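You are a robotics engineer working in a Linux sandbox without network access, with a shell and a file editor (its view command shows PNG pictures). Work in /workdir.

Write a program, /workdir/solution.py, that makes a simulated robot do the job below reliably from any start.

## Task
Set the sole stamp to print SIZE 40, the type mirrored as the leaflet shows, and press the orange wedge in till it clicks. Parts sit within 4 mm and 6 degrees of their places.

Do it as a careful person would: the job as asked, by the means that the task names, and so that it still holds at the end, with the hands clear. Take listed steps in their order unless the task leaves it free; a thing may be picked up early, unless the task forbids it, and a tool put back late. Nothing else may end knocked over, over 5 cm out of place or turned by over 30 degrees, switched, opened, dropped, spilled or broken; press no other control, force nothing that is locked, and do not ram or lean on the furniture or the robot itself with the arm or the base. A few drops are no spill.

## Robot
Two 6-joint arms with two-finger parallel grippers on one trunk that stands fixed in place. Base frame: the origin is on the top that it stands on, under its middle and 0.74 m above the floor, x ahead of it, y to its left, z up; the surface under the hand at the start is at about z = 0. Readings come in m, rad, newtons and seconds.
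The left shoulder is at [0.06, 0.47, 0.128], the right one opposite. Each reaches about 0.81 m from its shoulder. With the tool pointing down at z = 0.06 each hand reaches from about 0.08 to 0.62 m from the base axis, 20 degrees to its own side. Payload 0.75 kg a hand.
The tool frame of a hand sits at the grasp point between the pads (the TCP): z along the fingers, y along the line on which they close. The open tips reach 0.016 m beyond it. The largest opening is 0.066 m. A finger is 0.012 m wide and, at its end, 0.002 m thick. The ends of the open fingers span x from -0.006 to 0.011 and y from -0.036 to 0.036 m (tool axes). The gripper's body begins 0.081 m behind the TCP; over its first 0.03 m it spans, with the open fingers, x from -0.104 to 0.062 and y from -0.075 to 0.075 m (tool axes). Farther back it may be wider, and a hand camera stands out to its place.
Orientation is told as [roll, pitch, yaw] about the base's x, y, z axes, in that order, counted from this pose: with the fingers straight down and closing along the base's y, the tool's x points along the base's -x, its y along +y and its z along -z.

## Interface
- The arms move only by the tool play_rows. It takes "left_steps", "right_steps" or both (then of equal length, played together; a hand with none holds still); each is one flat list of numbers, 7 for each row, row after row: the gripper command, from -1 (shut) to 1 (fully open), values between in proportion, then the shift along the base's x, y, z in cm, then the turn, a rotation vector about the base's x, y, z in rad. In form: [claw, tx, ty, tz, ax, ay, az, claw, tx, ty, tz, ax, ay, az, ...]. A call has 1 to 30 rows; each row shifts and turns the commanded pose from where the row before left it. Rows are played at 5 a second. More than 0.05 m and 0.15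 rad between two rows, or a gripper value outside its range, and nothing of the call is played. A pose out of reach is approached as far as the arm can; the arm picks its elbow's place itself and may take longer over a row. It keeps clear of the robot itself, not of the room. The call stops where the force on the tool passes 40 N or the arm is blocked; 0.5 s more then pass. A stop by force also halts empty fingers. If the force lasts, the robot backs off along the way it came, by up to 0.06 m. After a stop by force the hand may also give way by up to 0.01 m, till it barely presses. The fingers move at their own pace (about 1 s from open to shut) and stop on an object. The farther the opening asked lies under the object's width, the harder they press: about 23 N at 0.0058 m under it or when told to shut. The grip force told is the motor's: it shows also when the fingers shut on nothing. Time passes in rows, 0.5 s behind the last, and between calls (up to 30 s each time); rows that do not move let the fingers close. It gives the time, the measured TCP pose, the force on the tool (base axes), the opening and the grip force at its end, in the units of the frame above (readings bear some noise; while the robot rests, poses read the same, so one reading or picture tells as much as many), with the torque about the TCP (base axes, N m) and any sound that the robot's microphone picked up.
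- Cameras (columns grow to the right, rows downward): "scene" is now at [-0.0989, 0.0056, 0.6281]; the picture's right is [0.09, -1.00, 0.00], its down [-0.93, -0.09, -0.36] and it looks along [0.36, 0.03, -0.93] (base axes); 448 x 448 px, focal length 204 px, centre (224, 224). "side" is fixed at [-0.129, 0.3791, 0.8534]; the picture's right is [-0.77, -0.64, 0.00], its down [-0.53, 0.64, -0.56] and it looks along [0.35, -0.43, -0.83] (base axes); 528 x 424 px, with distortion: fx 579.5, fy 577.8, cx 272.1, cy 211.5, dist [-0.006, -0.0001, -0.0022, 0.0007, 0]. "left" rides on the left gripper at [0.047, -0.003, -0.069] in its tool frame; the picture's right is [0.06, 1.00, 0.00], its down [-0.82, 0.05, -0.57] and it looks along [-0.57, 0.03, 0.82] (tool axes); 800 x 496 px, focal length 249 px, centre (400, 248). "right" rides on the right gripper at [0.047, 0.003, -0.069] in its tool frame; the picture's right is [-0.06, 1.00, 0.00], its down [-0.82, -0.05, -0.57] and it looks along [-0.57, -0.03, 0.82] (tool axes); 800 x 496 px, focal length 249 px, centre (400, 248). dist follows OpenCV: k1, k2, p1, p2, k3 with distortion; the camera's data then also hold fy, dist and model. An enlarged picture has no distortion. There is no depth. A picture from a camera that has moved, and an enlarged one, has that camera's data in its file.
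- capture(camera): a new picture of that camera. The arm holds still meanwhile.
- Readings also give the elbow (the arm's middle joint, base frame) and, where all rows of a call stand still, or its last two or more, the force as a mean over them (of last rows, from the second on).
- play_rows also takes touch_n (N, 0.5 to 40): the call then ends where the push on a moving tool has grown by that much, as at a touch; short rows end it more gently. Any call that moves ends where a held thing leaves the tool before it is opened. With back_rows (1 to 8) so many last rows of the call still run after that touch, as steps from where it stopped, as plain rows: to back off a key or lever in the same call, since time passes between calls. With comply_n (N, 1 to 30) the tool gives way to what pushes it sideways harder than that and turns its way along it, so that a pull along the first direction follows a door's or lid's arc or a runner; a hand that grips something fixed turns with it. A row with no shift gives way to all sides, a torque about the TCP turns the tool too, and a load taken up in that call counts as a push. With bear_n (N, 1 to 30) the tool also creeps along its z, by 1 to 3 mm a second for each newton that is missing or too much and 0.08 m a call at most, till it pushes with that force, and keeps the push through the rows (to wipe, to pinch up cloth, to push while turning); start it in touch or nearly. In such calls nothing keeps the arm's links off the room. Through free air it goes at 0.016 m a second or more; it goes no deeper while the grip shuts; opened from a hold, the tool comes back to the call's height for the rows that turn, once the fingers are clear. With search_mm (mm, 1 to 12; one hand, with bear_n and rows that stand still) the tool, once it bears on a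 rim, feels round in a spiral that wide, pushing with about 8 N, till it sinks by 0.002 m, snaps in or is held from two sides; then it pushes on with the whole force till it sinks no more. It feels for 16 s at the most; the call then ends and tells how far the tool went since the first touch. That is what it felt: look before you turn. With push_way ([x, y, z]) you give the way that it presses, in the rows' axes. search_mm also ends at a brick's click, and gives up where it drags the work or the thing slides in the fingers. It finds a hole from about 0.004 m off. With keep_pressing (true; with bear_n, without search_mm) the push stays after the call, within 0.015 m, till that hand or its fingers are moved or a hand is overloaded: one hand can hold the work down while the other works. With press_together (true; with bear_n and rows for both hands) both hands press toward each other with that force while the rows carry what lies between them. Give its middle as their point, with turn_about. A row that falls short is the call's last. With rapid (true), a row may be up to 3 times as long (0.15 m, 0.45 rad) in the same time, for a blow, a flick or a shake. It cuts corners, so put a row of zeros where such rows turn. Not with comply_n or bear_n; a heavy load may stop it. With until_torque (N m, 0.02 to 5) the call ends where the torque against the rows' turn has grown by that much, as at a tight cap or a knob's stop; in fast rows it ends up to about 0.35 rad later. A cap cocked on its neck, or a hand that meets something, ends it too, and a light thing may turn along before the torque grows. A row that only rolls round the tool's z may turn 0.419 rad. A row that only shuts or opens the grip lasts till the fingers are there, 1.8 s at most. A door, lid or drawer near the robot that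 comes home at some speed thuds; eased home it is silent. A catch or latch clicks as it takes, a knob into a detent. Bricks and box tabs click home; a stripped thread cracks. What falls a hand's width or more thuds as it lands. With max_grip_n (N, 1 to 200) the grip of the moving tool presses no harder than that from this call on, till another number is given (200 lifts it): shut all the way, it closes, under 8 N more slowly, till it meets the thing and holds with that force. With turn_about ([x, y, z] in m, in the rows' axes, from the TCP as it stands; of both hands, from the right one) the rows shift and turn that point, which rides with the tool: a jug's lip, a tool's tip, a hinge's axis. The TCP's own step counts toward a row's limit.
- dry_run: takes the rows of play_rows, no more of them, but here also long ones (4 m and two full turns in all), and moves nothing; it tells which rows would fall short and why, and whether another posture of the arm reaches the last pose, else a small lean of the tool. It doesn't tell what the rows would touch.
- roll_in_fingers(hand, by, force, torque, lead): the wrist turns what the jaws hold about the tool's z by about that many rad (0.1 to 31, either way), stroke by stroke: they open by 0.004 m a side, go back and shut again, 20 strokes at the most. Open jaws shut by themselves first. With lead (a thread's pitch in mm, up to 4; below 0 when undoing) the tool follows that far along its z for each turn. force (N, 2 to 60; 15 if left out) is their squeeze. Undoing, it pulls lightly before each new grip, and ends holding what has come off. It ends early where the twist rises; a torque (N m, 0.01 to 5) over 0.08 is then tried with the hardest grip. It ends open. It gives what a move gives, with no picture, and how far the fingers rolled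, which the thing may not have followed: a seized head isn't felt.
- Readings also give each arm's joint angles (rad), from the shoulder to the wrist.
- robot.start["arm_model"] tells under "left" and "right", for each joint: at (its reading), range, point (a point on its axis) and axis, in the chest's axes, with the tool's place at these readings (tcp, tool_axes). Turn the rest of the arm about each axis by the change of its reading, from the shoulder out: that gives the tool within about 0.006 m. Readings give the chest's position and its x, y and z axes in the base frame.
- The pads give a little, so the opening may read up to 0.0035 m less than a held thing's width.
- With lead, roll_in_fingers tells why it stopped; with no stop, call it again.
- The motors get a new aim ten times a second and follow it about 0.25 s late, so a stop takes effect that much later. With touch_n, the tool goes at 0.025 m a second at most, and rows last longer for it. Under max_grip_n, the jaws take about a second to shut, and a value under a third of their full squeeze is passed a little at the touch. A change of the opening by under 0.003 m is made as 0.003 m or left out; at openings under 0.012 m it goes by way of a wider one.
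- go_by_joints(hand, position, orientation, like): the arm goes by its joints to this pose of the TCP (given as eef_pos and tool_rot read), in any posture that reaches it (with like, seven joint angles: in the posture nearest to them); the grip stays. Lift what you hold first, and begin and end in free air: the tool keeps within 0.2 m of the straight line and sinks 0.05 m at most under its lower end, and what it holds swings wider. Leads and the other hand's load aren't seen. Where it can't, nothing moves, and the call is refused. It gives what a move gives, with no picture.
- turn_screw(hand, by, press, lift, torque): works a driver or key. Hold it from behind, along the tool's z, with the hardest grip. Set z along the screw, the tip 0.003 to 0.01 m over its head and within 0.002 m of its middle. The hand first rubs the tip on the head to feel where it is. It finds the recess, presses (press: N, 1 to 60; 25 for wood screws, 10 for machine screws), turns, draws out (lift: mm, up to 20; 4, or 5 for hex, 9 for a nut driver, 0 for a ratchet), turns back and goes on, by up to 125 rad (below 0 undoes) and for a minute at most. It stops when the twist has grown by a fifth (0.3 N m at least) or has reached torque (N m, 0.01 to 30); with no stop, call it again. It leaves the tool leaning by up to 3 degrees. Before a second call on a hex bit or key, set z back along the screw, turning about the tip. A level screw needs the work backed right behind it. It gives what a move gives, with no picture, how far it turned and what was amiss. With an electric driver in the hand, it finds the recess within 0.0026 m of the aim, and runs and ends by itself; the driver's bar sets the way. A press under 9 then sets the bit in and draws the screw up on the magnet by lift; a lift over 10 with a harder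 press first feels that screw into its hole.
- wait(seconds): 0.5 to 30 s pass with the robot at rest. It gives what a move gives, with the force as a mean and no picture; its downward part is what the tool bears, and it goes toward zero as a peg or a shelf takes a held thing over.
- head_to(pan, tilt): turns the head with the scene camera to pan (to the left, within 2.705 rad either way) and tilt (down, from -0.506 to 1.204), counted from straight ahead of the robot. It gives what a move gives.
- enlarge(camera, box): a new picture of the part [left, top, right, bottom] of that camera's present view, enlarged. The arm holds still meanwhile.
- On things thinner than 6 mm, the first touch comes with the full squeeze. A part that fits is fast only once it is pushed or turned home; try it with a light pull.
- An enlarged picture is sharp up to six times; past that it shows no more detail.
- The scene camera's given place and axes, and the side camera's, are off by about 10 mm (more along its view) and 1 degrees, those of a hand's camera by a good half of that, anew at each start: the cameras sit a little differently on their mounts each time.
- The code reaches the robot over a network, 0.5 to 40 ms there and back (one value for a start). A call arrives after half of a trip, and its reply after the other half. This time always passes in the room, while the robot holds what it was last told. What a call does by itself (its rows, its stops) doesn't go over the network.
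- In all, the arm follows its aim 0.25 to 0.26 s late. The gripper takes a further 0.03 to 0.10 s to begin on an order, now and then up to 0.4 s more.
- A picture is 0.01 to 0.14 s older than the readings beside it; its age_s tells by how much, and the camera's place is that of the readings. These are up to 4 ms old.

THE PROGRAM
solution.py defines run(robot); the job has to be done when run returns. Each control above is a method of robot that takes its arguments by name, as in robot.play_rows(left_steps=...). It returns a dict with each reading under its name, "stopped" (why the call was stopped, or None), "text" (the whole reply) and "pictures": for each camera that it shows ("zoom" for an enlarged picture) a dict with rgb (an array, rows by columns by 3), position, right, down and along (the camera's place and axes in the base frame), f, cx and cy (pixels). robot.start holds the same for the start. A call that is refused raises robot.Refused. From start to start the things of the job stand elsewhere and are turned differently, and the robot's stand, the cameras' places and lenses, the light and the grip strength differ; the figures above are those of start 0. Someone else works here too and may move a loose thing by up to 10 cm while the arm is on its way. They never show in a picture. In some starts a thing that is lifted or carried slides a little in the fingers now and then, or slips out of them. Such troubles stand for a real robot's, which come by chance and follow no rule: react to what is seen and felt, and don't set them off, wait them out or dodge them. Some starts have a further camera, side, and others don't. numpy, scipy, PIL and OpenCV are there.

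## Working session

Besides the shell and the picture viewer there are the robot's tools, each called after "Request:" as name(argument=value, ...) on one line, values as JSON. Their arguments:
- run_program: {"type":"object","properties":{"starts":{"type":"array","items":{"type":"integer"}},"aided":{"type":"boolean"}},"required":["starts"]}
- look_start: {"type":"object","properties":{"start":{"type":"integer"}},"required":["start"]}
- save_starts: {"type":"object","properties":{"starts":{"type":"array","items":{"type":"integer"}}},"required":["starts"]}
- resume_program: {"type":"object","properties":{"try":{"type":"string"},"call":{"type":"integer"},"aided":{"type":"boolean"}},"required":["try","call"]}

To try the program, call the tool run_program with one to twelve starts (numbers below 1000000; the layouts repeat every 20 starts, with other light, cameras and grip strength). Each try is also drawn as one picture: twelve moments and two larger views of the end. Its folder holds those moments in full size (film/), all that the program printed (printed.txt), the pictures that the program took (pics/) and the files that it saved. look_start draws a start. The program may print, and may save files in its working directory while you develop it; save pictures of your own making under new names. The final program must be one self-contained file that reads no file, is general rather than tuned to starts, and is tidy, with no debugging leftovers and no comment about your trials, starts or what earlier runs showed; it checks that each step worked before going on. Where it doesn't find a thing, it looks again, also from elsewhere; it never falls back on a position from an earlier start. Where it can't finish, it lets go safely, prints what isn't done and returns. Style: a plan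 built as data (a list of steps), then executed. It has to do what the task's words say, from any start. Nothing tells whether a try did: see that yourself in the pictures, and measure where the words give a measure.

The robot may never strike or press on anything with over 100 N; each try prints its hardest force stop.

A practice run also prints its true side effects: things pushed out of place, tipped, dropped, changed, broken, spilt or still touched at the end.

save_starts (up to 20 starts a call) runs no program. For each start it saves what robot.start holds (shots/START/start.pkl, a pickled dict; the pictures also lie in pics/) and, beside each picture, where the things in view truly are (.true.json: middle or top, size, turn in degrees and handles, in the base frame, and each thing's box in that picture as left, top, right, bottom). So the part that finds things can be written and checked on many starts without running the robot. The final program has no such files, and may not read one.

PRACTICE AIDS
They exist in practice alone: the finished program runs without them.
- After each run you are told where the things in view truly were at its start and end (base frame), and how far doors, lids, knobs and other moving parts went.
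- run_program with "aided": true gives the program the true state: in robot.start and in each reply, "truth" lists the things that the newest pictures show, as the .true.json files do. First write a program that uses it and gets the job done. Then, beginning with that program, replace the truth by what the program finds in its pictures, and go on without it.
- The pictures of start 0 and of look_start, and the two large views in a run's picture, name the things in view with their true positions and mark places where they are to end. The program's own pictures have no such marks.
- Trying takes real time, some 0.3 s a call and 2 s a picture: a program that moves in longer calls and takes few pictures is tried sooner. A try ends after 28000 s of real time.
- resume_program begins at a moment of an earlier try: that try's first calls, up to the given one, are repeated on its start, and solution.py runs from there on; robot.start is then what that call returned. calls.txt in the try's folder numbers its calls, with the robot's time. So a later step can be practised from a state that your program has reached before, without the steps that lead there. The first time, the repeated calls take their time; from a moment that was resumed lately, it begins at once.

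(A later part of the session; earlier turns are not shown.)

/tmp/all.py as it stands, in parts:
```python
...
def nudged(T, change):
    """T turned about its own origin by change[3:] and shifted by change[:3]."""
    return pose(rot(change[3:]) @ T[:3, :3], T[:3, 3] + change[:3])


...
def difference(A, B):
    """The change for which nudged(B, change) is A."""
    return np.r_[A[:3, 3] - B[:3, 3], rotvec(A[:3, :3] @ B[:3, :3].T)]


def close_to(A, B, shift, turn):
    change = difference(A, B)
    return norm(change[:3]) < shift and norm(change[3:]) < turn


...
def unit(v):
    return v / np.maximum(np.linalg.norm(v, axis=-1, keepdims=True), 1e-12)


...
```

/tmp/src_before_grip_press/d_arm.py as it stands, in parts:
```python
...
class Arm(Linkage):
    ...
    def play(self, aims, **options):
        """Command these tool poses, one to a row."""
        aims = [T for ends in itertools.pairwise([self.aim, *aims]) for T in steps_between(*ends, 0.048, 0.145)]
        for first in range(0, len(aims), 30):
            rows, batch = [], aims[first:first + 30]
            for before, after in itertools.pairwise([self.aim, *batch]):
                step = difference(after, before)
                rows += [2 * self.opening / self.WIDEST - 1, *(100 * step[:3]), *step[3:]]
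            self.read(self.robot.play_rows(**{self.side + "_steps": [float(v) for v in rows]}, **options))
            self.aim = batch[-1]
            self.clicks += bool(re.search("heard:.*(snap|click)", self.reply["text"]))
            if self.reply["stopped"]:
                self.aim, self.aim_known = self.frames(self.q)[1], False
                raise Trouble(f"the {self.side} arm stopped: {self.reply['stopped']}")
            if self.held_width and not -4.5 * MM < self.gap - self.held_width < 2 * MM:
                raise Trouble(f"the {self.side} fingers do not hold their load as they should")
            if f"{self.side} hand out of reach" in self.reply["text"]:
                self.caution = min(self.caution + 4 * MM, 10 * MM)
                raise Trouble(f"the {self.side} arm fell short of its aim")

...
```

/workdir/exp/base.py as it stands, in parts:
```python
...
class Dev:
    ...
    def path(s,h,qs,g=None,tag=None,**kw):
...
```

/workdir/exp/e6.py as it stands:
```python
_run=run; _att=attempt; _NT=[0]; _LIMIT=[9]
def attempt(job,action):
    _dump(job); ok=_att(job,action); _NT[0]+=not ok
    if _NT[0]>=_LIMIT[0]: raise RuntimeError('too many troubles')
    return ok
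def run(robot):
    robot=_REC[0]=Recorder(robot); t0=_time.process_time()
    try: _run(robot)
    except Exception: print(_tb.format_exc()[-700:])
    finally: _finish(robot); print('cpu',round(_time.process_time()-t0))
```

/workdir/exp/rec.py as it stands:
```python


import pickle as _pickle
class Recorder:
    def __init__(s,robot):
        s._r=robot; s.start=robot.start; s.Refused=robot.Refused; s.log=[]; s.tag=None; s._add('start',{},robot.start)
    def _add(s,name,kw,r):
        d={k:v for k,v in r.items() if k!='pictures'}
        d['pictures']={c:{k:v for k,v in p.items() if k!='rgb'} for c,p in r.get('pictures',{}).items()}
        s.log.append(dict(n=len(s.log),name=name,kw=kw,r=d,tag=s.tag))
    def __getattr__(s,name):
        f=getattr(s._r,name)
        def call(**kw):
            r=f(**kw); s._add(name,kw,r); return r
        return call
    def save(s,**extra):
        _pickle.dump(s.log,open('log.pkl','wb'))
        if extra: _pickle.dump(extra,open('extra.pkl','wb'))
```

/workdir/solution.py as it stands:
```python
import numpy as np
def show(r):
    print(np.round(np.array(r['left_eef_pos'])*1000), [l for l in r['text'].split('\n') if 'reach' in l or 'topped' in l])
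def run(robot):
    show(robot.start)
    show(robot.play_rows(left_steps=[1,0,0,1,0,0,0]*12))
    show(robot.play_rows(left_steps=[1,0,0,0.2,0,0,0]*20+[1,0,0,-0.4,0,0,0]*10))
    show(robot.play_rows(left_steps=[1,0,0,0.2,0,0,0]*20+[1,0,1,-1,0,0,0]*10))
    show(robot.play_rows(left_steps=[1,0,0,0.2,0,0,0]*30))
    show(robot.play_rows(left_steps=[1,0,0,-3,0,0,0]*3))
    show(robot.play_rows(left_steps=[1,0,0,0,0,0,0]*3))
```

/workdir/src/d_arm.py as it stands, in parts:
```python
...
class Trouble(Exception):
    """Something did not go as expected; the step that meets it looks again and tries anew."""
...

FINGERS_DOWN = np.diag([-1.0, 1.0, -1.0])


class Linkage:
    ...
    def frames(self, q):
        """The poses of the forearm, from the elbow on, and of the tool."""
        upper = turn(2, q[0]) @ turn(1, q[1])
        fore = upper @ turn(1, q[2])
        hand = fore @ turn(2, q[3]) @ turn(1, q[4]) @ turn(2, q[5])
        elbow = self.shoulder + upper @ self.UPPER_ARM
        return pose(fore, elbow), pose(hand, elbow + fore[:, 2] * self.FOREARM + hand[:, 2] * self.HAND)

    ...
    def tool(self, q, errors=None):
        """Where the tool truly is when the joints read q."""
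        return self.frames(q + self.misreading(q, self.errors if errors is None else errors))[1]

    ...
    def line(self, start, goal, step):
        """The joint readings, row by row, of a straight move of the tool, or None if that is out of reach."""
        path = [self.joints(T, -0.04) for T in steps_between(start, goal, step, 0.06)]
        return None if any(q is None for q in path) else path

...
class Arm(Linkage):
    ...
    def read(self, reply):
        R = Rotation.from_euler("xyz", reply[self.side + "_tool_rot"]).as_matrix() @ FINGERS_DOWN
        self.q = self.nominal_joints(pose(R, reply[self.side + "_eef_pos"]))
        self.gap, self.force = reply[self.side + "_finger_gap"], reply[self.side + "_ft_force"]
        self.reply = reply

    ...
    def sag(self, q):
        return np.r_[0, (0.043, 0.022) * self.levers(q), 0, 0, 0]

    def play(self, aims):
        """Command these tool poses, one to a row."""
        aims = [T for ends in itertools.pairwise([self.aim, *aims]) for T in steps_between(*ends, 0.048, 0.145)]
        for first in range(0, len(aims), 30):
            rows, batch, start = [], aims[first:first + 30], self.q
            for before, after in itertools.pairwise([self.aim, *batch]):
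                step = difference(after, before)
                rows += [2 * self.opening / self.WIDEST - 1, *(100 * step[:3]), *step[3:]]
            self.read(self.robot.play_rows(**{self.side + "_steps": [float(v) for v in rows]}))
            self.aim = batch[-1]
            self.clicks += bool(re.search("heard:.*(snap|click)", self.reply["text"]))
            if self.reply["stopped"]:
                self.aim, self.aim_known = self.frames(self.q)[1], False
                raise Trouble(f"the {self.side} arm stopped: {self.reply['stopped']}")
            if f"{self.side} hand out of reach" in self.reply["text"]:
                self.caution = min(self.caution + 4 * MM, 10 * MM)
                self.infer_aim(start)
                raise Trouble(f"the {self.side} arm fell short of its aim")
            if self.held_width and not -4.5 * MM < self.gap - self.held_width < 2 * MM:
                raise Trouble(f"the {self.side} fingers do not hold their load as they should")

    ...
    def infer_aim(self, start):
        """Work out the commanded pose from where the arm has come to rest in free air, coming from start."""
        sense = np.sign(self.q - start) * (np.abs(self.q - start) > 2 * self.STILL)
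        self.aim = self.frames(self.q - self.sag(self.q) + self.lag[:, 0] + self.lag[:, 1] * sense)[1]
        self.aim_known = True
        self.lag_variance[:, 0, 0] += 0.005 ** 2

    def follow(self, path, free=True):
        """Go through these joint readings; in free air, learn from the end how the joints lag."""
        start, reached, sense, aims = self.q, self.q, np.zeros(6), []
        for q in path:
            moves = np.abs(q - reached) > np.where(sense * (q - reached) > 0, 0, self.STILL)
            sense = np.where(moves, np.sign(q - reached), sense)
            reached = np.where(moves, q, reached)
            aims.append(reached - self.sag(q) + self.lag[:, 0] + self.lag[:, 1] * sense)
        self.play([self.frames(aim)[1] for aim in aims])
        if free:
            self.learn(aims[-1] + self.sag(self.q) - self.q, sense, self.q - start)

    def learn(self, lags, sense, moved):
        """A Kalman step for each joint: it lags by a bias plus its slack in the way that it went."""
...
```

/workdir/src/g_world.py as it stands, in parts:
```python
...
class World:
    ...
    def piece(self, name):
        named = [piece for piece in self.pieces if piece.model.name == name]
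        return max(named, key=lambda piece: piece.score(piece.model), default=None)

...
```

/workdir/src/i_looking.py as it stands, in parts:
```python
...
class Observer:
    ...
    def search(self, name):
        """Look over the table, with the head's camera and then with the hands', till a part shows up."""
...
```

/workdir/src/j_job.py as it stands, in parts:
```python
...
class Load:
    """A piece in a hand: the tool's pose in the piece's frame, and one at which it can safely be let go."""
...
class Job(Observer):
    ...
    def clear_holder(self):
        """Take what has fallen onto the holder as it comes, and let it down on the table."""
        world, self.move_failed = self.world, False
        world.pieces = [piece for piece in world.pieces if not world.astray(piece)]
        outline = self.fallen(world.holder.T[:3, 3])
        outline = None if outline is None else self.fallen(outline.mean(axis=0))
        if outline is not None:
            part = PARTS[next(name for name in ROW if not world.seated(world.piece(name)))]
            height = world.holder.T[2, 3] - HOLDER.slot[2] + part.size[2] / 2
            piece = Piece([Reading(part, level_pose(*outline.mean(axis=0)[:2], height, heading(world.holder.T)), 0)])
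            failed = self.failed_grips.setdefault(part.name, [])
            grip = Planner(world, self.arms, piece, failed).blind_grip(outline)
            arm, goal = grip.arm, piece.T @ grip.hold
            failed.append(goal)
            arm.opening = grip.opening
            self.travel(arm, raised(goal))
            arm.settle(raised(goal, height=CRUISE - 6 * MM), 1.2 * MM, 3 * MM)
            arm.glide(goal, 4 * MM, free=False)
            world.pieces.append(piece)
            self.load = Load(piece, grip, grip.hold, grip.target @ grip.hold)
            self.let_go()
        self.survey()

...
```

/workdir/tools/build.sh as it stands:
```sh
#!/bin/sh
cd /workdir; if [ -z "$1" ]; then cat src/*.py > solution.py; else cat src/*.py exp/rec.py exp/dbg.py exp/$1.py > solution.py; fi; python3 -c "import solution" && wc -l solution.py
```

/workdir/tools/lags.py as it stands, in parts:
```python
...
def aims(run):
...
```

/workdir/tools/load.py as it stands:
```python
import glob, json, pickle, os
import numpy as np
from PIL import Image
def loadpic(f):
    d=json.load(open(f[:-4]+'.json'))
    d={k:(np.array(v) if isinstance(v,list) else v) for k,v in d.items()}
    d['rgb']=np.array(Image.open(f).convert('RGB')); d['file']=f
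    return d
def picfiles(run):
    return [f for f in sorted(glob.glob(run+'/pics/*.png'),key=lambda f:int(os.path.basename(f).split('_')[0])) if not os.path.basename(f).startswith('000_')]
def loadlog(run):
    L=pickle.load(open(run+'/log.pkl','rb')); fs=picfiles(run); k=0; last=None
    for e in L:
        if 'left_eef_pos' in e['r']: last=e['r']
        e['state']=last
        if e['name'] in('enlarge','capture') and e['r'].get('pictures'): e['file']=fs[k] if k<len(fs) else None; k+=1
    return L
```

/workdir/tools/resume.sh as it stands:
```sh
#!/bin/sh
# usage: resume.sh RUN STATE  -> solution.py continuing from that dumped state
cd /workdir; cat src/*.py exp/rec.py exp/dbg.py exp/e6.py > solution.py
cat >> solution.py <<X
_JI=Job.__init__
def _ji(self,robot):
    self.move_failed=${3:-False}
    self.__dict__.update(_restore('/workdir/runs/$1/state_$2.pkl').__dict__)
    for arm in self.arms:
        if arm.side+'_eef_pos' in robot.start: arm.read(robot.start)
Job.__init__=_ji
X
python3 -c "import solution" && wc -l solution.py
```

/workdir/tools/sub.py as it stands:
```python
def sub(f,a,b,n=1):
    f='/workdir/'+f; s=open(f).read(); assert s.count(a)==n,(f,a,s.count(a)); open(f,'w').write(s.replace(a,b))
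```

View /tmp/a.png

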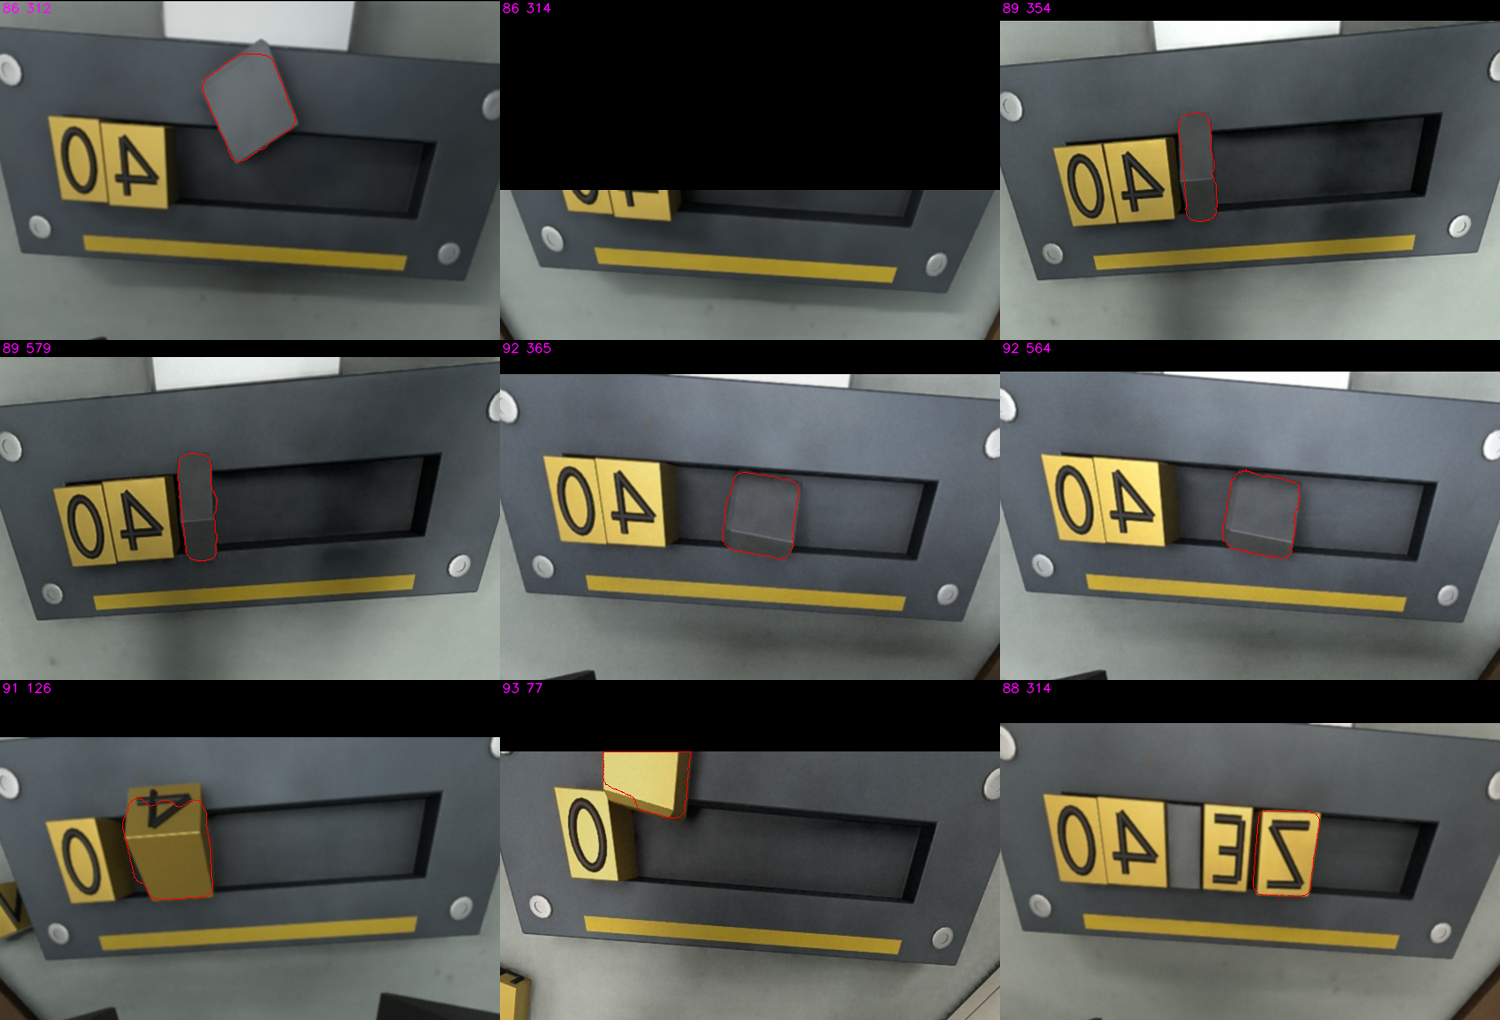

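```bash
cd /workdir && for s in 86 89 92; do grep -n "TROUBLE\|SEARCH\|CLEAR" runs/028_start$s/trace.txt | head -12 | cut -c1-100; ls runs/028_start$s/state_*.pkl | sed 's/.*state_//;s/.pkl//' | head -24 | tr '\n' ' '; echo; done
```

```text
18:[39] SEARCH 0
39:[55] TROUBLE the left arm cannot reach along its way
98:[121] TROUBLE dropped 4
161:[197] TROUBLE dropped spacer
164:[205] SEARCH spacer
167:[303] TROUBLE the spacer is nowhere to be seen
178:[327] SEARCH spacer
186:[429] TROUBLE the spacer is not where it was
188:[436] SEARCH spacer
189:[531] TROUBLE the spacer is nowhere to be seen
200:[555] SEARCH spacer
201:[650] TROUBLE the spacer is nowhere to be seen
000 039 055 064 079 093 106 1093 1100 1195 1202 121 1219 126 1313 1320 1414 1420 1438 146 1532 1538 161 1633 
18:[37] SEARCH 0
53:[84] TROUBLE dropped 0
132:[200] TROUBLE dropped 4
165:[239] TROUBLE dropped spacer
168:[246] SEARCH spacer
175:[345] TROUBLE the spacer is nowhere to be seen
186:[373] SEARCH spacer
191:[469] TROUBLE the spacer is nowhere to be seen
193:[475] SEARCH spacer
198:[570] TROUBLE the spacer is nowhere to be seen
209:[593] SEARCH spacer
214:[689] TROUBLE the spacer is nowhere to be seen
000 037 067 084 088 1056 1062 1067 1072 1093 1097 110 1103 1109 1114 1124 1125 1126 1127 1128 1129 1130 1131 1132 
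18:[40] SEARCH 0
51:[74] TROUBLE dropped 0
126:[166] TROUBLE dropped 4
129:[171] SEARCH 4
197:[266] TROUBLE dropped spacer
200:[271] SEARCH spacer
201:[360] TROUBLE the spacer is nowhere to be seen
212:[378] SEARCH spacer
213:[467] TROUBLE the spacer is nowhere to be seen
215:[470] SEARCH spacer
216:[559] TROUBLE the spacer is nowhere to be seen
227:[578] SEARCH spacer
000 040 063 074 079 096 1066 1070 112 1131 1133 1136 1152 1241 1245 129 1335 1339 1356 144 1445 1449 1539 1543 
```

```bash
cd /workdir && ls runs/028_start86/state_2*.pkl runs/028_start89/state_2*.pkl runs/028_start92/state_2*.pkl | tr '\n' ' '; tools/resume.sh 028_start86 202 True
```

```text
runs/028_start86/state_205.pkl runs/028_start89/state_200.pkl runs/028_start89/state_205.pkl runs/028_start89/state_223.pkl runs/028_start89/state_239.pkl runs/028_start89/state_246.pkl runs/028_start92/state_211.pkl runs/028_start92/state_226.pkl runs/028_start92/state_242.pkl runs/028_start92/state_257.pkl runs/028_start92/state_266.pkl runs/028_start92/state_271.pkl 2461 solution.py
```

```bash
cd /workdir && tools/resume.sh 028_start86 205 True
```

```text
2461 solution.py
```

Request:
resume_program(try="028_start86", call=205, aided=true)

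```text
start 86: the program ran to its end; ended at 1031 s after 215 calls; force stops 0; side effects: none; picture: runs/030_start86/film.png
truly, at the start (base frame, m): type holder middle [0.288, 0.008, 0.014], turned 84.0 degrees; letter z type middle [0.224, -0.147, 0.009], turned 2.0 degrees; letter s type middle [0.419, -0.254, 0.021], turned 34.0 degrees; letter e type middle [0.402, -0.3, 0.021], turned 148.0 degrees; letter i type middle [0.341, -0.164, 0.021], turned -93.0 degrees; figure four type middle [0.357, 0.336, 0.01], turned 144.0 degrees; figure nought type middle [0.417, 0.214, 0.021], turned 142.0 degrees; type spacer middle [0.369, 0.356, 0.012], turned 100.0 degrees; lock wedge middle [0.27, 0.205, 0.016], turned 177.0 degrees; figure seven type middle [0.377, 0.22, 0.021], turned -90.0 degrees; figure board middle [0.335, 0.22, 0.004], turned -90.0 degrees; letter l type middle [0.305, -0.22, 0.021], turned -90.0 degrees; figure three type middle [0.305, 0.274, 0.021], turned -90.0 degrees; letter r type middle [0.377, -0.22, 0.021], turned -90.0 degrees; letter board middle [0.335, -0.22, 0.004], turned -90.0 degrees; stamp leaflet middle [0.609, 0.026, 0.133], turned -88.0 degrees
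truly, at the end (base frame, m): type holder middle [0.288, 0.008, 0.014], turned 84.0 degrees; letter z type middle [0.304, 0.013, 0.029], turned 84.0 degrees; letter s type middle [0.306, 0.04, 0.029], turned -96.0 degrees; letter e type middle [0.302, -0.003, 0.029], turned 84.0 degrees; letter i type middle [0.305, 0.027, 0.029], turned -96.0 degrees; figure four type middle [0.3, -0.029, 0.029], turned 84.0 degrees; figure nought type middle [0.297, -0.046, 0.029], turned 84.0 degrees; type spacer middle [0.301, -0.015, 0.028], turned -96.0 degrees; lock wedge middle [0.308, 0.059, 0.033], turned -96.0 degrees; figure three type middle [0.305, 0.274, 0.021], turned -90.0 degrees; letter l type middle [0.305, -0.22, 0.021], turned -90.0 degrees; letter board middle [0.335, -0.22, 0.004], turned -90.0 degrees; letter r type middle [0.377, -0.22, 0.021], turned -90.0 degrees; figure board middle [0.335, 0.22, 0.004], turned -90.0 degrees; figure seven type middle [0.377, 0.22, 0.021], turned -90.0 degrees; folded blue t-shirt middle [0.304, 0.788, 0.037], turned -89.0 degrees
Trouble: the spacer is not where it was
Done: the type is set and the wedge has clicked in.
cpu 51
```

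```bash
cd /workdir && tools/resume.sh 028_start89 246 True
```

```text
2461 solution.py
```

Request:
resume_program(try="028_start89", call=246, aided=true)

```text
start 89: the program ran to its end; ended at 1680 s after 412 calls; force stops 1, the hardest at 55 N; side effects: none; picture: runs/031_start89/film.png
truly, at the start (base frame, m): type holder middle [0.351, -0.049, 0.014], turned -172.0 degrees; letter z type middle [0.319, -0.387, 0.009], turned -10.0 degrees; letter s type middle [0.407, -0.329, 0.021], turned -53.0 degrees; letter e type middle [0.447, -0.272, 0.007], turned 171.0 degrees; letter i type middle [0.364, -0.184, 0.021], turned 171.0 degrees; figure four type middle [0.303, 0.293, 0.01], turned 20.0 degrees; figure nought type middle [0.388, 0.052, 0.011], turned -166.0 degrees; type spacer middle [0.329, 0.299, 0.012], turned -39.0 degrees; lock wedge middle [0.266, 0.131, 0.016], turned -85.0 degrees; letter r type middle [0.377, -0.27, 0.021], turned -90.0 degrees; letter l type middle [0.305, -0.27, 0.021], turned -90.0 degrees; letter board middle [0.335, -0.27, 0.004], turned -90.0 degrees; figure seven type middle [0.377, 0.17, 0.021], turned -90.0 degrees; figure board middle [0.335, 0.17, 0.004], turned -90.0 degrees; figure three type middle [0.305, 0.224, 0.021], turned -90.0 degrees; stamp leaflet middle [0.588, 0.018, 0.133], turned -84.0 degrees
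truly, at the end (base frame, m): type holder middle [0.351, -0.049, 0.014], turned -172.0 degrees; letter z type middle [0.343, -0.035, 0.029], turned 8.0 degrees; letter s type middle [0.315, -0.039, 0.029], turned 8.0 degrees; letter e type middle [0.358, -0.032, 0.029], turned -172.0 degrees; letter i type middle [0.329, -0.036, 0.029], turned -172.0 degrees; figure four type middle [0.384, -0.029, 0.029], turned -172.0 degrees; figure nought type middle [0.401, -0.027, 0.029], turned -172.0 degrees; type spacer middle [0.37, -0.031, 0.028], turned -172.0 degrees; lock wedge middle [0.297, -0.041, 0.033], turned 8.0 degrees; letter l type middle [0.305, -0.27, 0.021], turned -90.0 degrees; letter board middle [0.335, -0.27, 0.004], turned -90.0 degrees; letter r type middle [0.377, -0.27, 0.021], turned -90.0 degrees; figure three type middle [0.305, 0.224, 0.021], turned -90.0 degrees; figure board middle [0.335, 0.17, 0.004], turned -90.0 degrees; figure seven type middle [0.377, 0.17, 0.021], turned -90.0 degrees; folded blue t-shirt middle [0.304, 0.738, 0.037], turned -89.0 degrees
Trouble: the spacer is nowhere to be seen
Trouble: the right arm fell short of its aim
Trouble: the right arm fell short of its aim
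Trouble: the right arm fell short of its aim
Trouble: the right arm stopped: stopped in row 3 (right hand): the force on the tool passed its limit at 55 N (the readings are from after the stop); the commanded pose is now the measured one
Trouble: the right arm cannot reach along its way
Trouble: the right arm fell short of its aim
Trouble: the right arm stopped: stopped in row 8 (right hand): the held thing left the tool; the commanded pose is now the measured one
Done: the type is set and the wedge has clicked in.
cpu 141
```

```bash
cd /workdir && tools/resume.sh 028_start92 271 True
```

```text
2461 solution.py
```

Request:
resume_program(try="028_start92", call=271, aided=true)

```text
start 92: the program ran to its end; ended at 1332 s after 252 calls; force stops 0; side effects: none; picture: runs/032_start92/film.png
truly, at the start (base frame, m): type holder middle [0.147, -0.002, 0.014], turned 104.0 degrees; letter z type middle [0.189, -0.327, 0.009], turned 54.0 degrees; letter s type middle [0.251, -0.308, 0.021], turned 150.0 degrees; letter e type middle [0.194, -0.137, 0.021], turned 42.0 degrees; letter i type middle [0.09, -0.101, 0.006], turned -54.0 degrees; figure four type middle [0.193, 0.361, 0.013], turned 88.0 degrees; figure nought type middle [0.07, 0.16, 0.008], turned 115.0 degrees; type spacer middle [0.195, 0.334, 0.005], turned 169.0 degrees; lock wedge middle [0.265, 0.117, 0.012], turned -90.0 degrees; stamp leaflet middle [0.414, 0.0, 0.133], turned -95.0 degrees; figure seven type middle [0.227, 0.22, 0.021], turned -90.0 degrees; letter r type middle [0.227, -0.22, 0.021], turned -90.0 degrees; figure board middle [0.185, 0.22, 0.004], turned -90.0 degrees; letter l type middle [0.155, -0.22, 0.021], turned -90.0 degrees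; letter board middle [0.185, -0.22, 0.004], turned -90.0 degrees; figure three type middle [0.155, 0.274, 0.021], turned -90.0 degrees
truly, at the end (base frame, m): type holder middle [0.147, -0.002, 0.014], turned 104.0 degrees; letter z type middle [0.159, 0.008, 0.029], turned 105.0 degrees; letter s type middle [0.152, 0.035, 0.029], turned 105.0 degrees; letter e type middle [0.163, -0.007, 0.029], turned 105.0 degrees; letter i type middle [0.156, 0.022, 0.029], turned -75.0 degrees; figure four type middle [0.17, -0.033, 0.029], turned 105.0 degrees; figure nought type middle [0.175, -0.049, 0.029], turned -76.0 degrees; type spacer middle [0.166, -0.019, 0.028], turned -75.0 degrees; lock wedge middle [0.148, 0.053, 0.033], turned -76.0 degrees; figure three type middle [0.155, 0.274, 0.021], turned -90.0 degrees; figure seven type middle [0.227, 0.22, 0.021], turned -90.0 degrees; letter r type middle [0.227, -0.22, 0.021], turned -90.0 degrees; letter l type middle [0.155, -0.22, 0.021], turned -90.0 degrees; figure board middle [0.185, 0.22, 0.004], turned -90.0 degrees; letter board middle [0.185, -0.22, 0.004], turned -90.0 degrees; folded blue t-shirt middle [0.154, 0.788, 0.037], turned -89.0 degrees
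Trouble: the right arm stopped: stopped in row 9 (right hand): the held thing left the tool; the commanded pose is now the measured one
Done: the type is set and the wedge has clicked in.
cpu 64
```

```bash
cd /workdir; grep -v "kept\|gap " runs/031_start89/trace.txt | cut -c1-220 | head -90
```

```text
[249]   holder moved [ 0.2 -0.5 -0.4 -2.3 -7.3 -0.6]
[249]   fallen (array([-23.1, -13.6,   7.8]), array([-11.1,  16.1,   8. ]))
[251]   holder moved [ 0.2  0.3  1.   2.6 -5.  -3.7]
[251]   fallen (array([-24.2, -13.4,   7.6]), array([-11.8,  -2.9,   7.8]))
[251] BLIND right tip [-13.6  -8.1   2.8] closing [-0.  1.  0.] pitch 0 open 19 cost 7.2 [320.   36.   11.5] up[0 0 1] lean0.0 hd-173.2
[253]   settled [ 0.1  0.5 -1.6  0.3 -0.6 -5.2]
[254]   contact glide miss [  3.3   0.1  14.4   6.4 -11.9  -4.4] F [ 0.5 -0.9 18.7]
[254] LETGO ('spacer', 0.0198)
[262] SEARCH spacer
[266] inspect I
[269] examined I [ 362.  -187.4   21. ] up[0 0 1] lean0.0 hd-9.5 I:z+1=0.88 7:z+1=0.17 7:z+1=-0.01 moved [  0.6  -0.2  -1.5 166.1  -1.8 115.4] ERR[-2.  -3.4  0. ] tilt 0/0 
[269] inspect 0
[272]   holder moved [-0.5 -0.  -0.6 -4.5  9.4  1.7]
[361] TROUBLE the spacer is nowhere to be seen
[361] LETGO None
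[370]   holder moved [ 0.1 -0.3 -0.1  1.3 -3.2  2.5]
[370]   fallen (array([-26. ,   9.5,   7.9]), array([-16.7,  16.4,   8. ]))
[372]   holder moved [ 0.3 -0.   0.  -0.6 -1.9 -0.1]
[372]   fallen (array([-25. , -12.9,   7.8]), array([-14.8,  16.3,   8. ]))
[372] BLIND right tip [-19.8   2.3  -9.1] closing [ 1. -0.  0.] pitch 15 open 18 cost 8.1 [356.   36.   11.5] up[0 0 1] lean0.0 hd-172.9
[374]   settled [-0.3  0.5  0.3 -6.1  4.1 -1.1]
[375]   contact glide miss [  4.    6.1  25.   38.6 -13.2 -13. ] F [-1.6 -2.6 23.2]
[375] LETGO ('spacer', 0.0175)
[378]   contact glide miss [  0.6   8.7  17.5  39.9 -13.5  -0.7] F [ 0.1  1.  11.3]
[379] TROUBLE the right arm fell short of its aim
[379] LETGO ('spacer', 0.0188)
[382]   contact glide miss [  2.9   5.3  10.5  52.  -23.1 -17.2] F [ -7.8 -13.1  26.3]
[383] TROUBLE the right arm fell short of its aim
[383] LETGO ('spacer', 0.019)
[386]   contact glide miss [  0.1   3.7  -3.5  59.1 -28.5 -17.2] F [-10.4 -17.6  29.1]
[387] TROUBLE the right arm fell short of its aim
[387] LETGO ('spacer', 0.0188)
[397]   survey spacer [343.1  25.   11.5] up[0 0 1] lean0.0 hd169.9 spacer:z+1=0.99 spacer:z+1=0.99 spacer:z-1=0.83 True ERR[ 0.1 -4.  -0.5] tilt 0/0
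[397] PLAN spacer right slot pitch 0 tip [3.  0.  3.5] open 36 cost 0.7
[400] examined spacer [344.1  25.2  11.5] up[0 0 1] lean0.0 hd169.9 spacer:z+1=0.83 spacer:y+1=0.54 spacer:y-1=0.54 moved [ 1.   0.2 -0.  -0.   0.   0.5] ERR[ 1.1 -3.8 -0.5] tilt 0/0 
[401] TROUBLE the right arm stopped: stopped in row 3 (right hand): the force on the tool passed its limit at 55 N (the readings are from after the stop); the commanded pose is now the measured one
[401] LETGO None
[402]   back_off [332.6   9.5  63.6]
[405] PLAN spacer right slot pitch 10 tip [3.  0.  3.5] open 36 cost 1.6
[408] examined spacer [344.   26.3  11.5] up[0 0 1] lean0.0 hd170.1 spacer:z+1=0.78 spacer:y-1=0.54 spacer:y+1=0.52 moved [-0.2  1.1  0.   0.  -0.   3.6] ERR[ 1.  -2.7 -0.5] tilt 0/0 
[408] TROUBLE the right arm cannot reach along its way
[408] LETGO None
[409] TROUBLE the right arm fell short of its aim
[409] LETGO None
[412] PLAN spacer right slot pitch 20 tip [1.  0.  3.5] open 36 cost 2.2
[415] examined spacer [344.5  24.3  11.5] up[0 0 1] lean0.0 hd169.8 spacer:z+1=0.90 spacer:y-1=0.57 spacer:y+1=0.53 moved [ 0.6 -2.  -0.  -0.   0.  -5.1] ERR[ 1.5 -4.7 -0.5] tilt 0/0 
[418]   settled [ 1.8  4.4  8.2 13.5 -8.5 -5.6]
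[419]   contact glide miss [-0.1  2.   6.9  8.  -2.4 -5.1] F [-1.4 -0.4  2.7]
[421]   settled [-1.1 -1.1  1.6 -6.   4.7 -5.4]
[425]   holder moved [ 0.1  0.4  0.2 -0.2  4.4 -0.2]
[426]   settled [-0.2 -1.2  0.7 -5.5 -3.9  3.4]
[427]   holder moved [ 0.1 -0.3  0.2  0.3  3.7 -2.7]
[427]   settled [-0.3 -0.9  1.2 -4.  -1.5  7. ]
[428]   contact glide miss [-0.3 -0.3  1.9  2.6 -1.1  5.1] F [1.1 2.3 1.6]
[430]   settled [-0.2  0.2  1.7  4.5 -1.2 -1.2]
[431]   contact glide miss [-2.6 -0.7 -0.5 -2.6  3.6 -0.7] F [-6.4 -8.6  0.2]
[434]   holder moved [-0.1  0.5  0.1 -0.8 -0.2  2.8]
[434] PLAN E right down [ 452. -312.    7.] up[1 0 0] lean0.0 hd-24.0 pitch 0 tip [-2.5  0.   1. ] open 36 cost 0.5
[437] examined E [ 443.8 -277.4    7. ] up[1 0 0] lean0.0 hd70.2 E:x+1=0.83 0:x+1=0.80 E:x-1=0.79 moved [-0.8 -0.3 -0.  -0.  -0.  -0.3] ERR[-3.2 -5.4  0. ] tilt 90/90 
[438]   settled [ 0.7 -0.3 -0.8  7.3 -8.9  3.6]
[439]   contact glide miss [ 0.  -1.2 -0.9 -1.6  2.  -5.1] F [-0.3 -0.9  2.9]
[439]   settled [ 0.  -1.2 -0.9 -1.6  2.  -5.1]
[444]   settled [ 0.  -1.2  0.4  0.7  4.8  3.2]
[445]   contact glide miss [ 0.6  0.3  2.3  1.6 -1.6  0.8] F [ 1.2 -0.3  7.8]
[447] PLAN E right down [ 452. -312.   13.] up[0 0 1] lean0.0 hd110.2 pitch 44 tip [0. 0. 1.] open 36 cost 2.2
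[449] examined E [ 452.  -311.8    7. ] up[1 0 0] lean0.0 hd118.0 E:x+1=0.74 E:x-1=0.67 0:x+1=0.61 moved [-0.6 -0.1  0.  -0.  -0.   9. ] ERR[-4.  -5.8  0. ] tilt 90/90 
[451]   settled [ 0.7  0.4  0.9  3.9 -6.   1.7]
[452]   contact glide miss [-0.3  1.5  1.6  6.  -0.3 -5.5] F [-2.6 -0.1  3.5]
[454]   settled [ 1.3  0.8  1.1  0.7 -8.5 -4.1]
[462]   settled [ 0.9 -0.3 -0.   0.6  1.   6.4]
[463]   contact glide miss [-0.4 -1.3  1.6 -1.4  0.1  3. ] F [0.4 0.4 6.5]
[465] inspect E
[467] examined E [ 451.9 -312.6   13. ] up[0 0 1] lean0.0 hd110.5 E:z+1=0.82 L:z+1=0.31 E:z+1=0.25 moved [0.4 0.6 0.  0.  0.  6.2] ERR[-3.1 -5.6  0. ] tilt 0/0 
[467] PLAN E right slot pitch 0 tip [1. 0. 3.] open 36 cost 0.2
[470] examined E [ 452.3 -312.2   13. ] up[0 0 1] lean0.0 hd110.6 E:z+1=0.85 L:z+1=0.29 E:z+1=0.13 moved [ 0.3  0.4 -0.  -0.  -0.   2. ] ERR[-2.7 -5.2  0. ] tilt 0/0 
[473]   settled [-2.2  0.4  0.2 -0.5  7.1  2.5]
[474]   contact glide miss [ 0.2 -0.7  1.2 -0.8  0.7  4.3] F [1.2 0.1 3.7]
[474]   settled [ 0.2 -0.7  1.2 -0.8  0.7  4.3]
[478]   holder moved [-0.1  0.2 -0.4  0.5 -0.3 -0. ]
[479]   settled [ 2.  -0.6  0.4 -5.8 -9.3  2.1]
[480]   holder moved [ 0.  -0.2 -0.2 -0.1  1.2 -0.5]
[481]   settled [-0.8  0.2 -1.2 -2.1  6.5 -0.6]
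[482]   contact glide miss [ 0.2 -0.6  0.2  2.1 -4.1 -1.5] F [0.1 1.3 2.5]
[482]   settled [ 0.2 -0.6  0.2  2.1 -4.1 -1.5]
[483]   contact glide miss [ -3.4  -0.3  -0.5 -12.4  -0.5   1.9] F [ -8.6 -11.6  -0.9]
[486]   holder moved [0.3 0.2 0.6 2.  1.2 0.9]
[486] PLAN Z right down [ 320. -396.   13.] up[0 0 1] lean0.0 hd107.0 pitch 46 tip [0. 0. 1.] open 36 cost 0.8
[488] examined Z [ 315.5 -389.3    8.5] up[1 0 0] lean0.0 hd68.9 Z:x+1=0.68 S:x+1=0.08 3:x-1=-0.09 moved [  0.4   1.2  -0.   -0.    0.  -15.6] ERR[-3.5 -2.3 -0.5] tilt 90/90 
[489]   settled [-0.8  0.7 -1.3 -7.3 14.3 -3.3]
[490]   contact glide miss [-1.4  1.1  0.1  1.  12.9 -3.6] F [1.  1.  3.2]
```

```bash
cd /workdir && cat > /tmp/t.py <<'E'
exec(open('/workdir/tools/dev.py').read())
L=pickle.load(open('runs/031_start89/log.pkl','rb'))
prev=None
for n in list(range(372,412)):
    e=L[n-246]; r=e['r']
    if 'right_eef_pos' not in r: continue
    p=np.array(r['right_eef_pos'])*1000
    if 'right_steps' in e['kw']:
        rows=np.array(e['kw']['right_steps']).reshape(-1,7)
        print(n,len(rows),'g%.2f'%rows[0,0],rows[:,1:4].sum(axis=0)*10,'moved',p-prev if prev is not None else None,'at',p,r.get('right_tool_rot'),r['right_ft_force'],r['right_finger_gap'],r['stopped'] and 'STOP', [l[50:] for l in r['text'].split('\n') if 'reach' in l])
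    prev=p
E
python3 /tmp/t.py
```

```text
373 9 g-0.45 [  1.44 -29.96 -27.86] moved None at [367.3 -28.3  79.3] [-0.007, -0.295, 1.673] [7.8, 10.7, -0.9] 0.0187 None []
374 3 g-0.45 [ -0.14  -1.43 -20.12] moved [ 0.  -0.3 -5.7] at [367.3 -28.6  73.6] [0.002, -0.29, 1.665] [-1.3, -1.9, 2.3] 0.0187 None []
375 11 g-0.45 [  0.88  -0.24 -37.72] moved [  4.3   4.6 -12.6] at [371.6 -24.   61. ] [-0.021, -0.332, 1.658] [-1.6, -2.6, 23.2] 0.0175 None []
376 2 g-1.00 [0. 0. 0.] moved [-2.7  0.7  0. ] at [368.9 -23.3  61. ] [-0.019, -0.332, 1.663] [-4.8, -4.7, 23.2] 0.0089 None []
377 9 g-1.00 [-19.14  77.84  53.05] moved [-14.8  67.2  20.5] at [354.1  43.9  81.5] [0.004, -0.299, 1.665] [-7.7, -13.2, -1.3] 0.0089 None []
378 16 g-1.00 [ -1.63   0.3  -63.2 ] moved [ -0.7   8.3 -41.4] at [353.4  52.2  40.1] [-0.017, -0.335, 1.672] [0.1, 1.0, 11.3] 0.0088 None []
379 2 g-0.45 [0. 0. 0.] moved [-0.1  0.   0.2] at [353.3  52.2  40.3] [-0.019, -0.335, 1.672] [1.6, 2.2, 0.2] 0.0188 None ["arm can: row 1 (row 1: the arm can't take that pose from this posture; short by 0.0 m and 0.052 rad)"]
380 2 g-1.00 [0. 0. 0.] moved [0. 0. 0.] at [353.3  52.2  40.3] [-0.019, -0.335, 1.672] [2.1, 1.9, 0.6] 0.0086 None []
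381 7 g-1.00 [  1.5  -10.18  36.06] moved [ -5.9 -16.5  15. ] at [347.4  35.7  55.3] [0.007, -0.293, 1.67] [-7.1, -10.0, -1.2] 0.0086 None []
382 10 g-1.00 [ -2.46   4.91 -64.07] moved [  8.3  12.8 -22.2] at [355.7  48.5  33.1] [-0.028, -0.346, 1.658] [-7.8, -13.1, 26.3] 0.0089 None []
383 2 g-0.45 [0. 0. 0.] moved [0.1 0.7 0.7] at [355.8  49.2  33.8] [-0.032, -0.349, 1.66] [2.0, 2.5, 0.8] 0.019 None ["arm can: row 1 (row 1: the arm can't take that pose from this posture; short by 0.0 m and 0.087 rad)"]
384 2 g-1.00 [0. 0. 0.] moved [0.2 0.2 0. ] at [356.   49.4  33.8] [-0.033, -0.351, 1.66] [2.9, 5.1, 0.8] 0.0088 None []
385 8 g-1.00 [-3.23 -6.41 42.95] moved [-10.1 -17.3   0. ] at [345.9  32.1  33.8] [0.005, -0.295, 1.663] [-4.6, -8.2, 0.0] 0.0088 None []
386 7 g-1.00 [  0.42   2.42 -62.39] moved [  7.1  14.5 -14.6] at [353.   46.6  19.2] [-0.035, -0.352, 1.659] [-10.4, -17.6, 29.1] 0.0089 None []
387 2 g-0.45 [0. 0. 0.] moved [0.3 0.7 0.7] at [353.3  47.3  19.9] [-0.038, -0.354, 1.658] [2.9, 4.0, -0.2] 0.0188 None ["arm can: row 1 (row 1: the arm can't take that pose from this posture; short by 0.0 m and 0.087 rad)"]
388 2 g-1.00 [0. 0. 0.] moved [0.3 0.3 0.1] at [353.6  47.6  20. ] [-0.04, -0.356, 1.658] [2.9, 3.1, 0.3] 0.0088 None []
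389 2 g-0.45 [0. 0. 0.] moved [-0.7  0.2  0.1] at [352.9  47.8  20.1] [-0.035, -0.358, 1.656] [-0.4, 0.5, -0.3] 0.0188 None []
390 11 g-0.45 [-0.77 -0.33 70.04] moved [ -9.1 -15.9   7.1] at [343.8  31.9  27.2] [-0.029, -0.356, 1.653] [0.9, 1.7, -4.5] 0.0188 None []
391 30 g-0.45 [ -95.02 -445.95  188.98] moved [ -91.8 -435.9  210.7] at [ 252.  -404.   237.9] [0.019, -0.059, 0.127] [3.6, 2.1, 3.3] 0.0188 None []
392 7 g-0.45 [-36.6  -30.64   0.12] moved [-35.2 -31.8   2.9] at [ 216.8 -435.8  240.8] [-0.004, -0.042, -0.056] [2.6, 1.8, 3.0] 0.0188 None []
398 30 g0.09 [ 153.6   332.21 -101.32] moved [ 152.4  326.9 -109.3] at [ 369.2 -108.9  131.5] [0.007, -0.011, 2.093] [-6.4, -6.9, -0.6] 0.0358 None []
399 17 g0.09 [ -59.38  137.36 -111.33] moved [-42.7 130.1 -89.5] at [326.5  21.2  42. ] [-0.012, -0.009, 2.899] [-5.0, -15.8, 18.6] 0.0376 None []
401 4 g0.09 [  4.27  -2.37 -38.86] moved [-0.7  0.   0.5] at [325.8  21.2  42.5] [-0.021, -0.009, 2.899] [-5.1, -8.2, -1.7] 0.0484 STOP []
402 6 g0.09 [ 0.  0. 48.] moved [-0.9 -1.1 35.8] at [324.9  20.1  78.3] [0.0, -0.012, 2.902] [-0.1, 0.6, -4.2] 0.0362 None []
403 30 g0.09 [  -4.46 -355.12  207.91] moved [   0.5 -347.7  227.1] at [ 325.4 -327.6  305.4] [-0.042, 0.042, 0.736] [5.2, 3.7, 3.5] 0.0362 None []
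404 16 g0.09 [-83.26 -86.79   0.26] moved [-82.5 -87.6   3.1] at [ 242.9 -415.2  308.5] [-0.056, 0.04, -0.021] [4.8, 1.2, 4.3] 0.0362 None []
406 30 g0.09 [ 117.13  437.78 -201.73] moved [ 113.9  433.5 -210. ] at [356.8  18.3  98.5] [-0.066, -0.115, -0.192] [-7.0, -14.4, -3.0] 0.0362 None []
407 4 g0.09 [-10.45  15.99 -16.53] moved [ -8.   16.9 -24.1] at [348.8  35.2  74.4] [-0.063, -0.119, -0.201] [4.0, 7.7, 0.5] 0.0362 None []
409 30 g0.09 [ -84.64 -435.54  224.04] moved [ 0.  -0.3  8.8] at [348.8  34.9  83.2] [-0.058, -0.121, -0.208] [-2.6, -6.4, 0.3] 0.0362 None ['arm can: row 1 (row 1: the arm is stretched; short by 0.01 m and 0.07 rad)']
410 30 g0.09 [ -85.14 -433.84  212.54] moved [ -86.  -428.9  219.4] at [ 262.8 -394.   302.6] [0.037, -0.021, -0.017] [3.0, 3.4, 4.2] 0.0362 None []
411 6 g0.09 [-27.33 -18.2  -12.1 ] moved [-26.8 -19.6 -11.4] at [ 236.  -413.6  291.2] [0.045, -0.028, -0.004] [3.1, 2.4, 4.3] 0.0362 None []
```

```bash
cd /workdir && cat > /tmp/e.py <<'E'
exec(open('/workdir/tools/sub.py').read())
sub('src/d_arm.py','''            rows, batch, start = [], aims[first:first + 30], self.q
''','''            rows, batch = [], aims[first:first + 30]
''')
sub('src/d_arm.py','''            if f"{self.side} hand out of reach" in self.reply["text"]:
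                self.caution = min(self.caution + 4 * MM, 10 * MM)
                self.infer_aim(start)
                raise Trouble(f"the {self.side} arm fell short of its aim")
''','''            if short := re.search(self.side + SHORTFALL, self.reply["text"]):
                asked = batch[int(short[1]) - 1]
                ways = unit(difference(self.frames(self.q - self.sag(self.q))[1], asked).reshape(2, 3))
                self.aim = nudged(asked, np.r_[ways[0] * float(short[2]), ways[1] * float(short[3])])
                self.caution = min(self.caution + 4 * MM, 10 * MM)
                raise Trouble(f"the {self.side} arm fell short of its aim")
''')
sub('src/d_arm.py','''FINGERS_DOWN = np.diag([-1.0, 1.0, -1.0])
''','''FINGERS_DOWN = np.diag([-1.0, 1.0, -1.0])
SHORTFALL = r" hand out of reach.*?row (\\d+).*?short by ([\\d.]+) m and ([\\d.]+) rad"
''')
sub('src/d_arm.py','''        if free:
            self.learn(''','''        if free and not close_to(self.T, self.tool(path[-1]), 20 * MM, 0.1):
            self.infer_aim(start)
        elif free:
            self.learn(''')
sub('src/j_job.py','''            self.load = Load(piece, grip, grip.hold, grip.target @ grip.hold)
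''','''            hold = inv(piece.T) @ arm.T
            self.load = Load(piece, grip, hold, grip.target @ hold)
''')
E
python3 /tmp/e.py; cat > /tmp/t.py <<'E'
exec(open('/workdir/tools/dev.py').read())
import collections
c=collections.Counter(); bad=0
for f in glob.glob('runs/*/log.pkl'):
    try: L=pickle.load(open(f,'rb'))
    except Exception: continue
    for e in L:
        t=e['r'].get('text','') if isinstance(e.get('r'),dict) else ''
        for l in t.split('\n'):
            if 'out of reach' in l and e['name']=='play_rows':
                m=re.search(l.split()[0]+SHORTFALL,t); c[re.sub(r'[\d.]+','N',l)]+=1; bad+=m is None
for k,v in c.most_common(): print(v,k)
print(bad)
E
python3 /tmp/t.py
```

```text
26 left hand out of reach, approached as far as the arm can: row N (row N: the arm would meet the robot's body; short by N m and N rad)
12 left hand out of reach, approached as far as the arm can: row N (row N: the arm is stretched; short by N m and N rad)
4 right hand out of reach, approached as far as the arm can: row N (row N: the arm would meet the robot's body; short by N m and N rad)
3 right hand out of reach, approached as far as the arm can: row N (row N: the arm can't take that pose from this posture; short by N m and N rad)
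1 right hand out of reach, approached as far as the arm can: row N (row N: the arm is stretched; short by N m and N rad)
0
```

```bash
cd /workdir && tools/build.sh e6
```

```text
2460 solution.py
```

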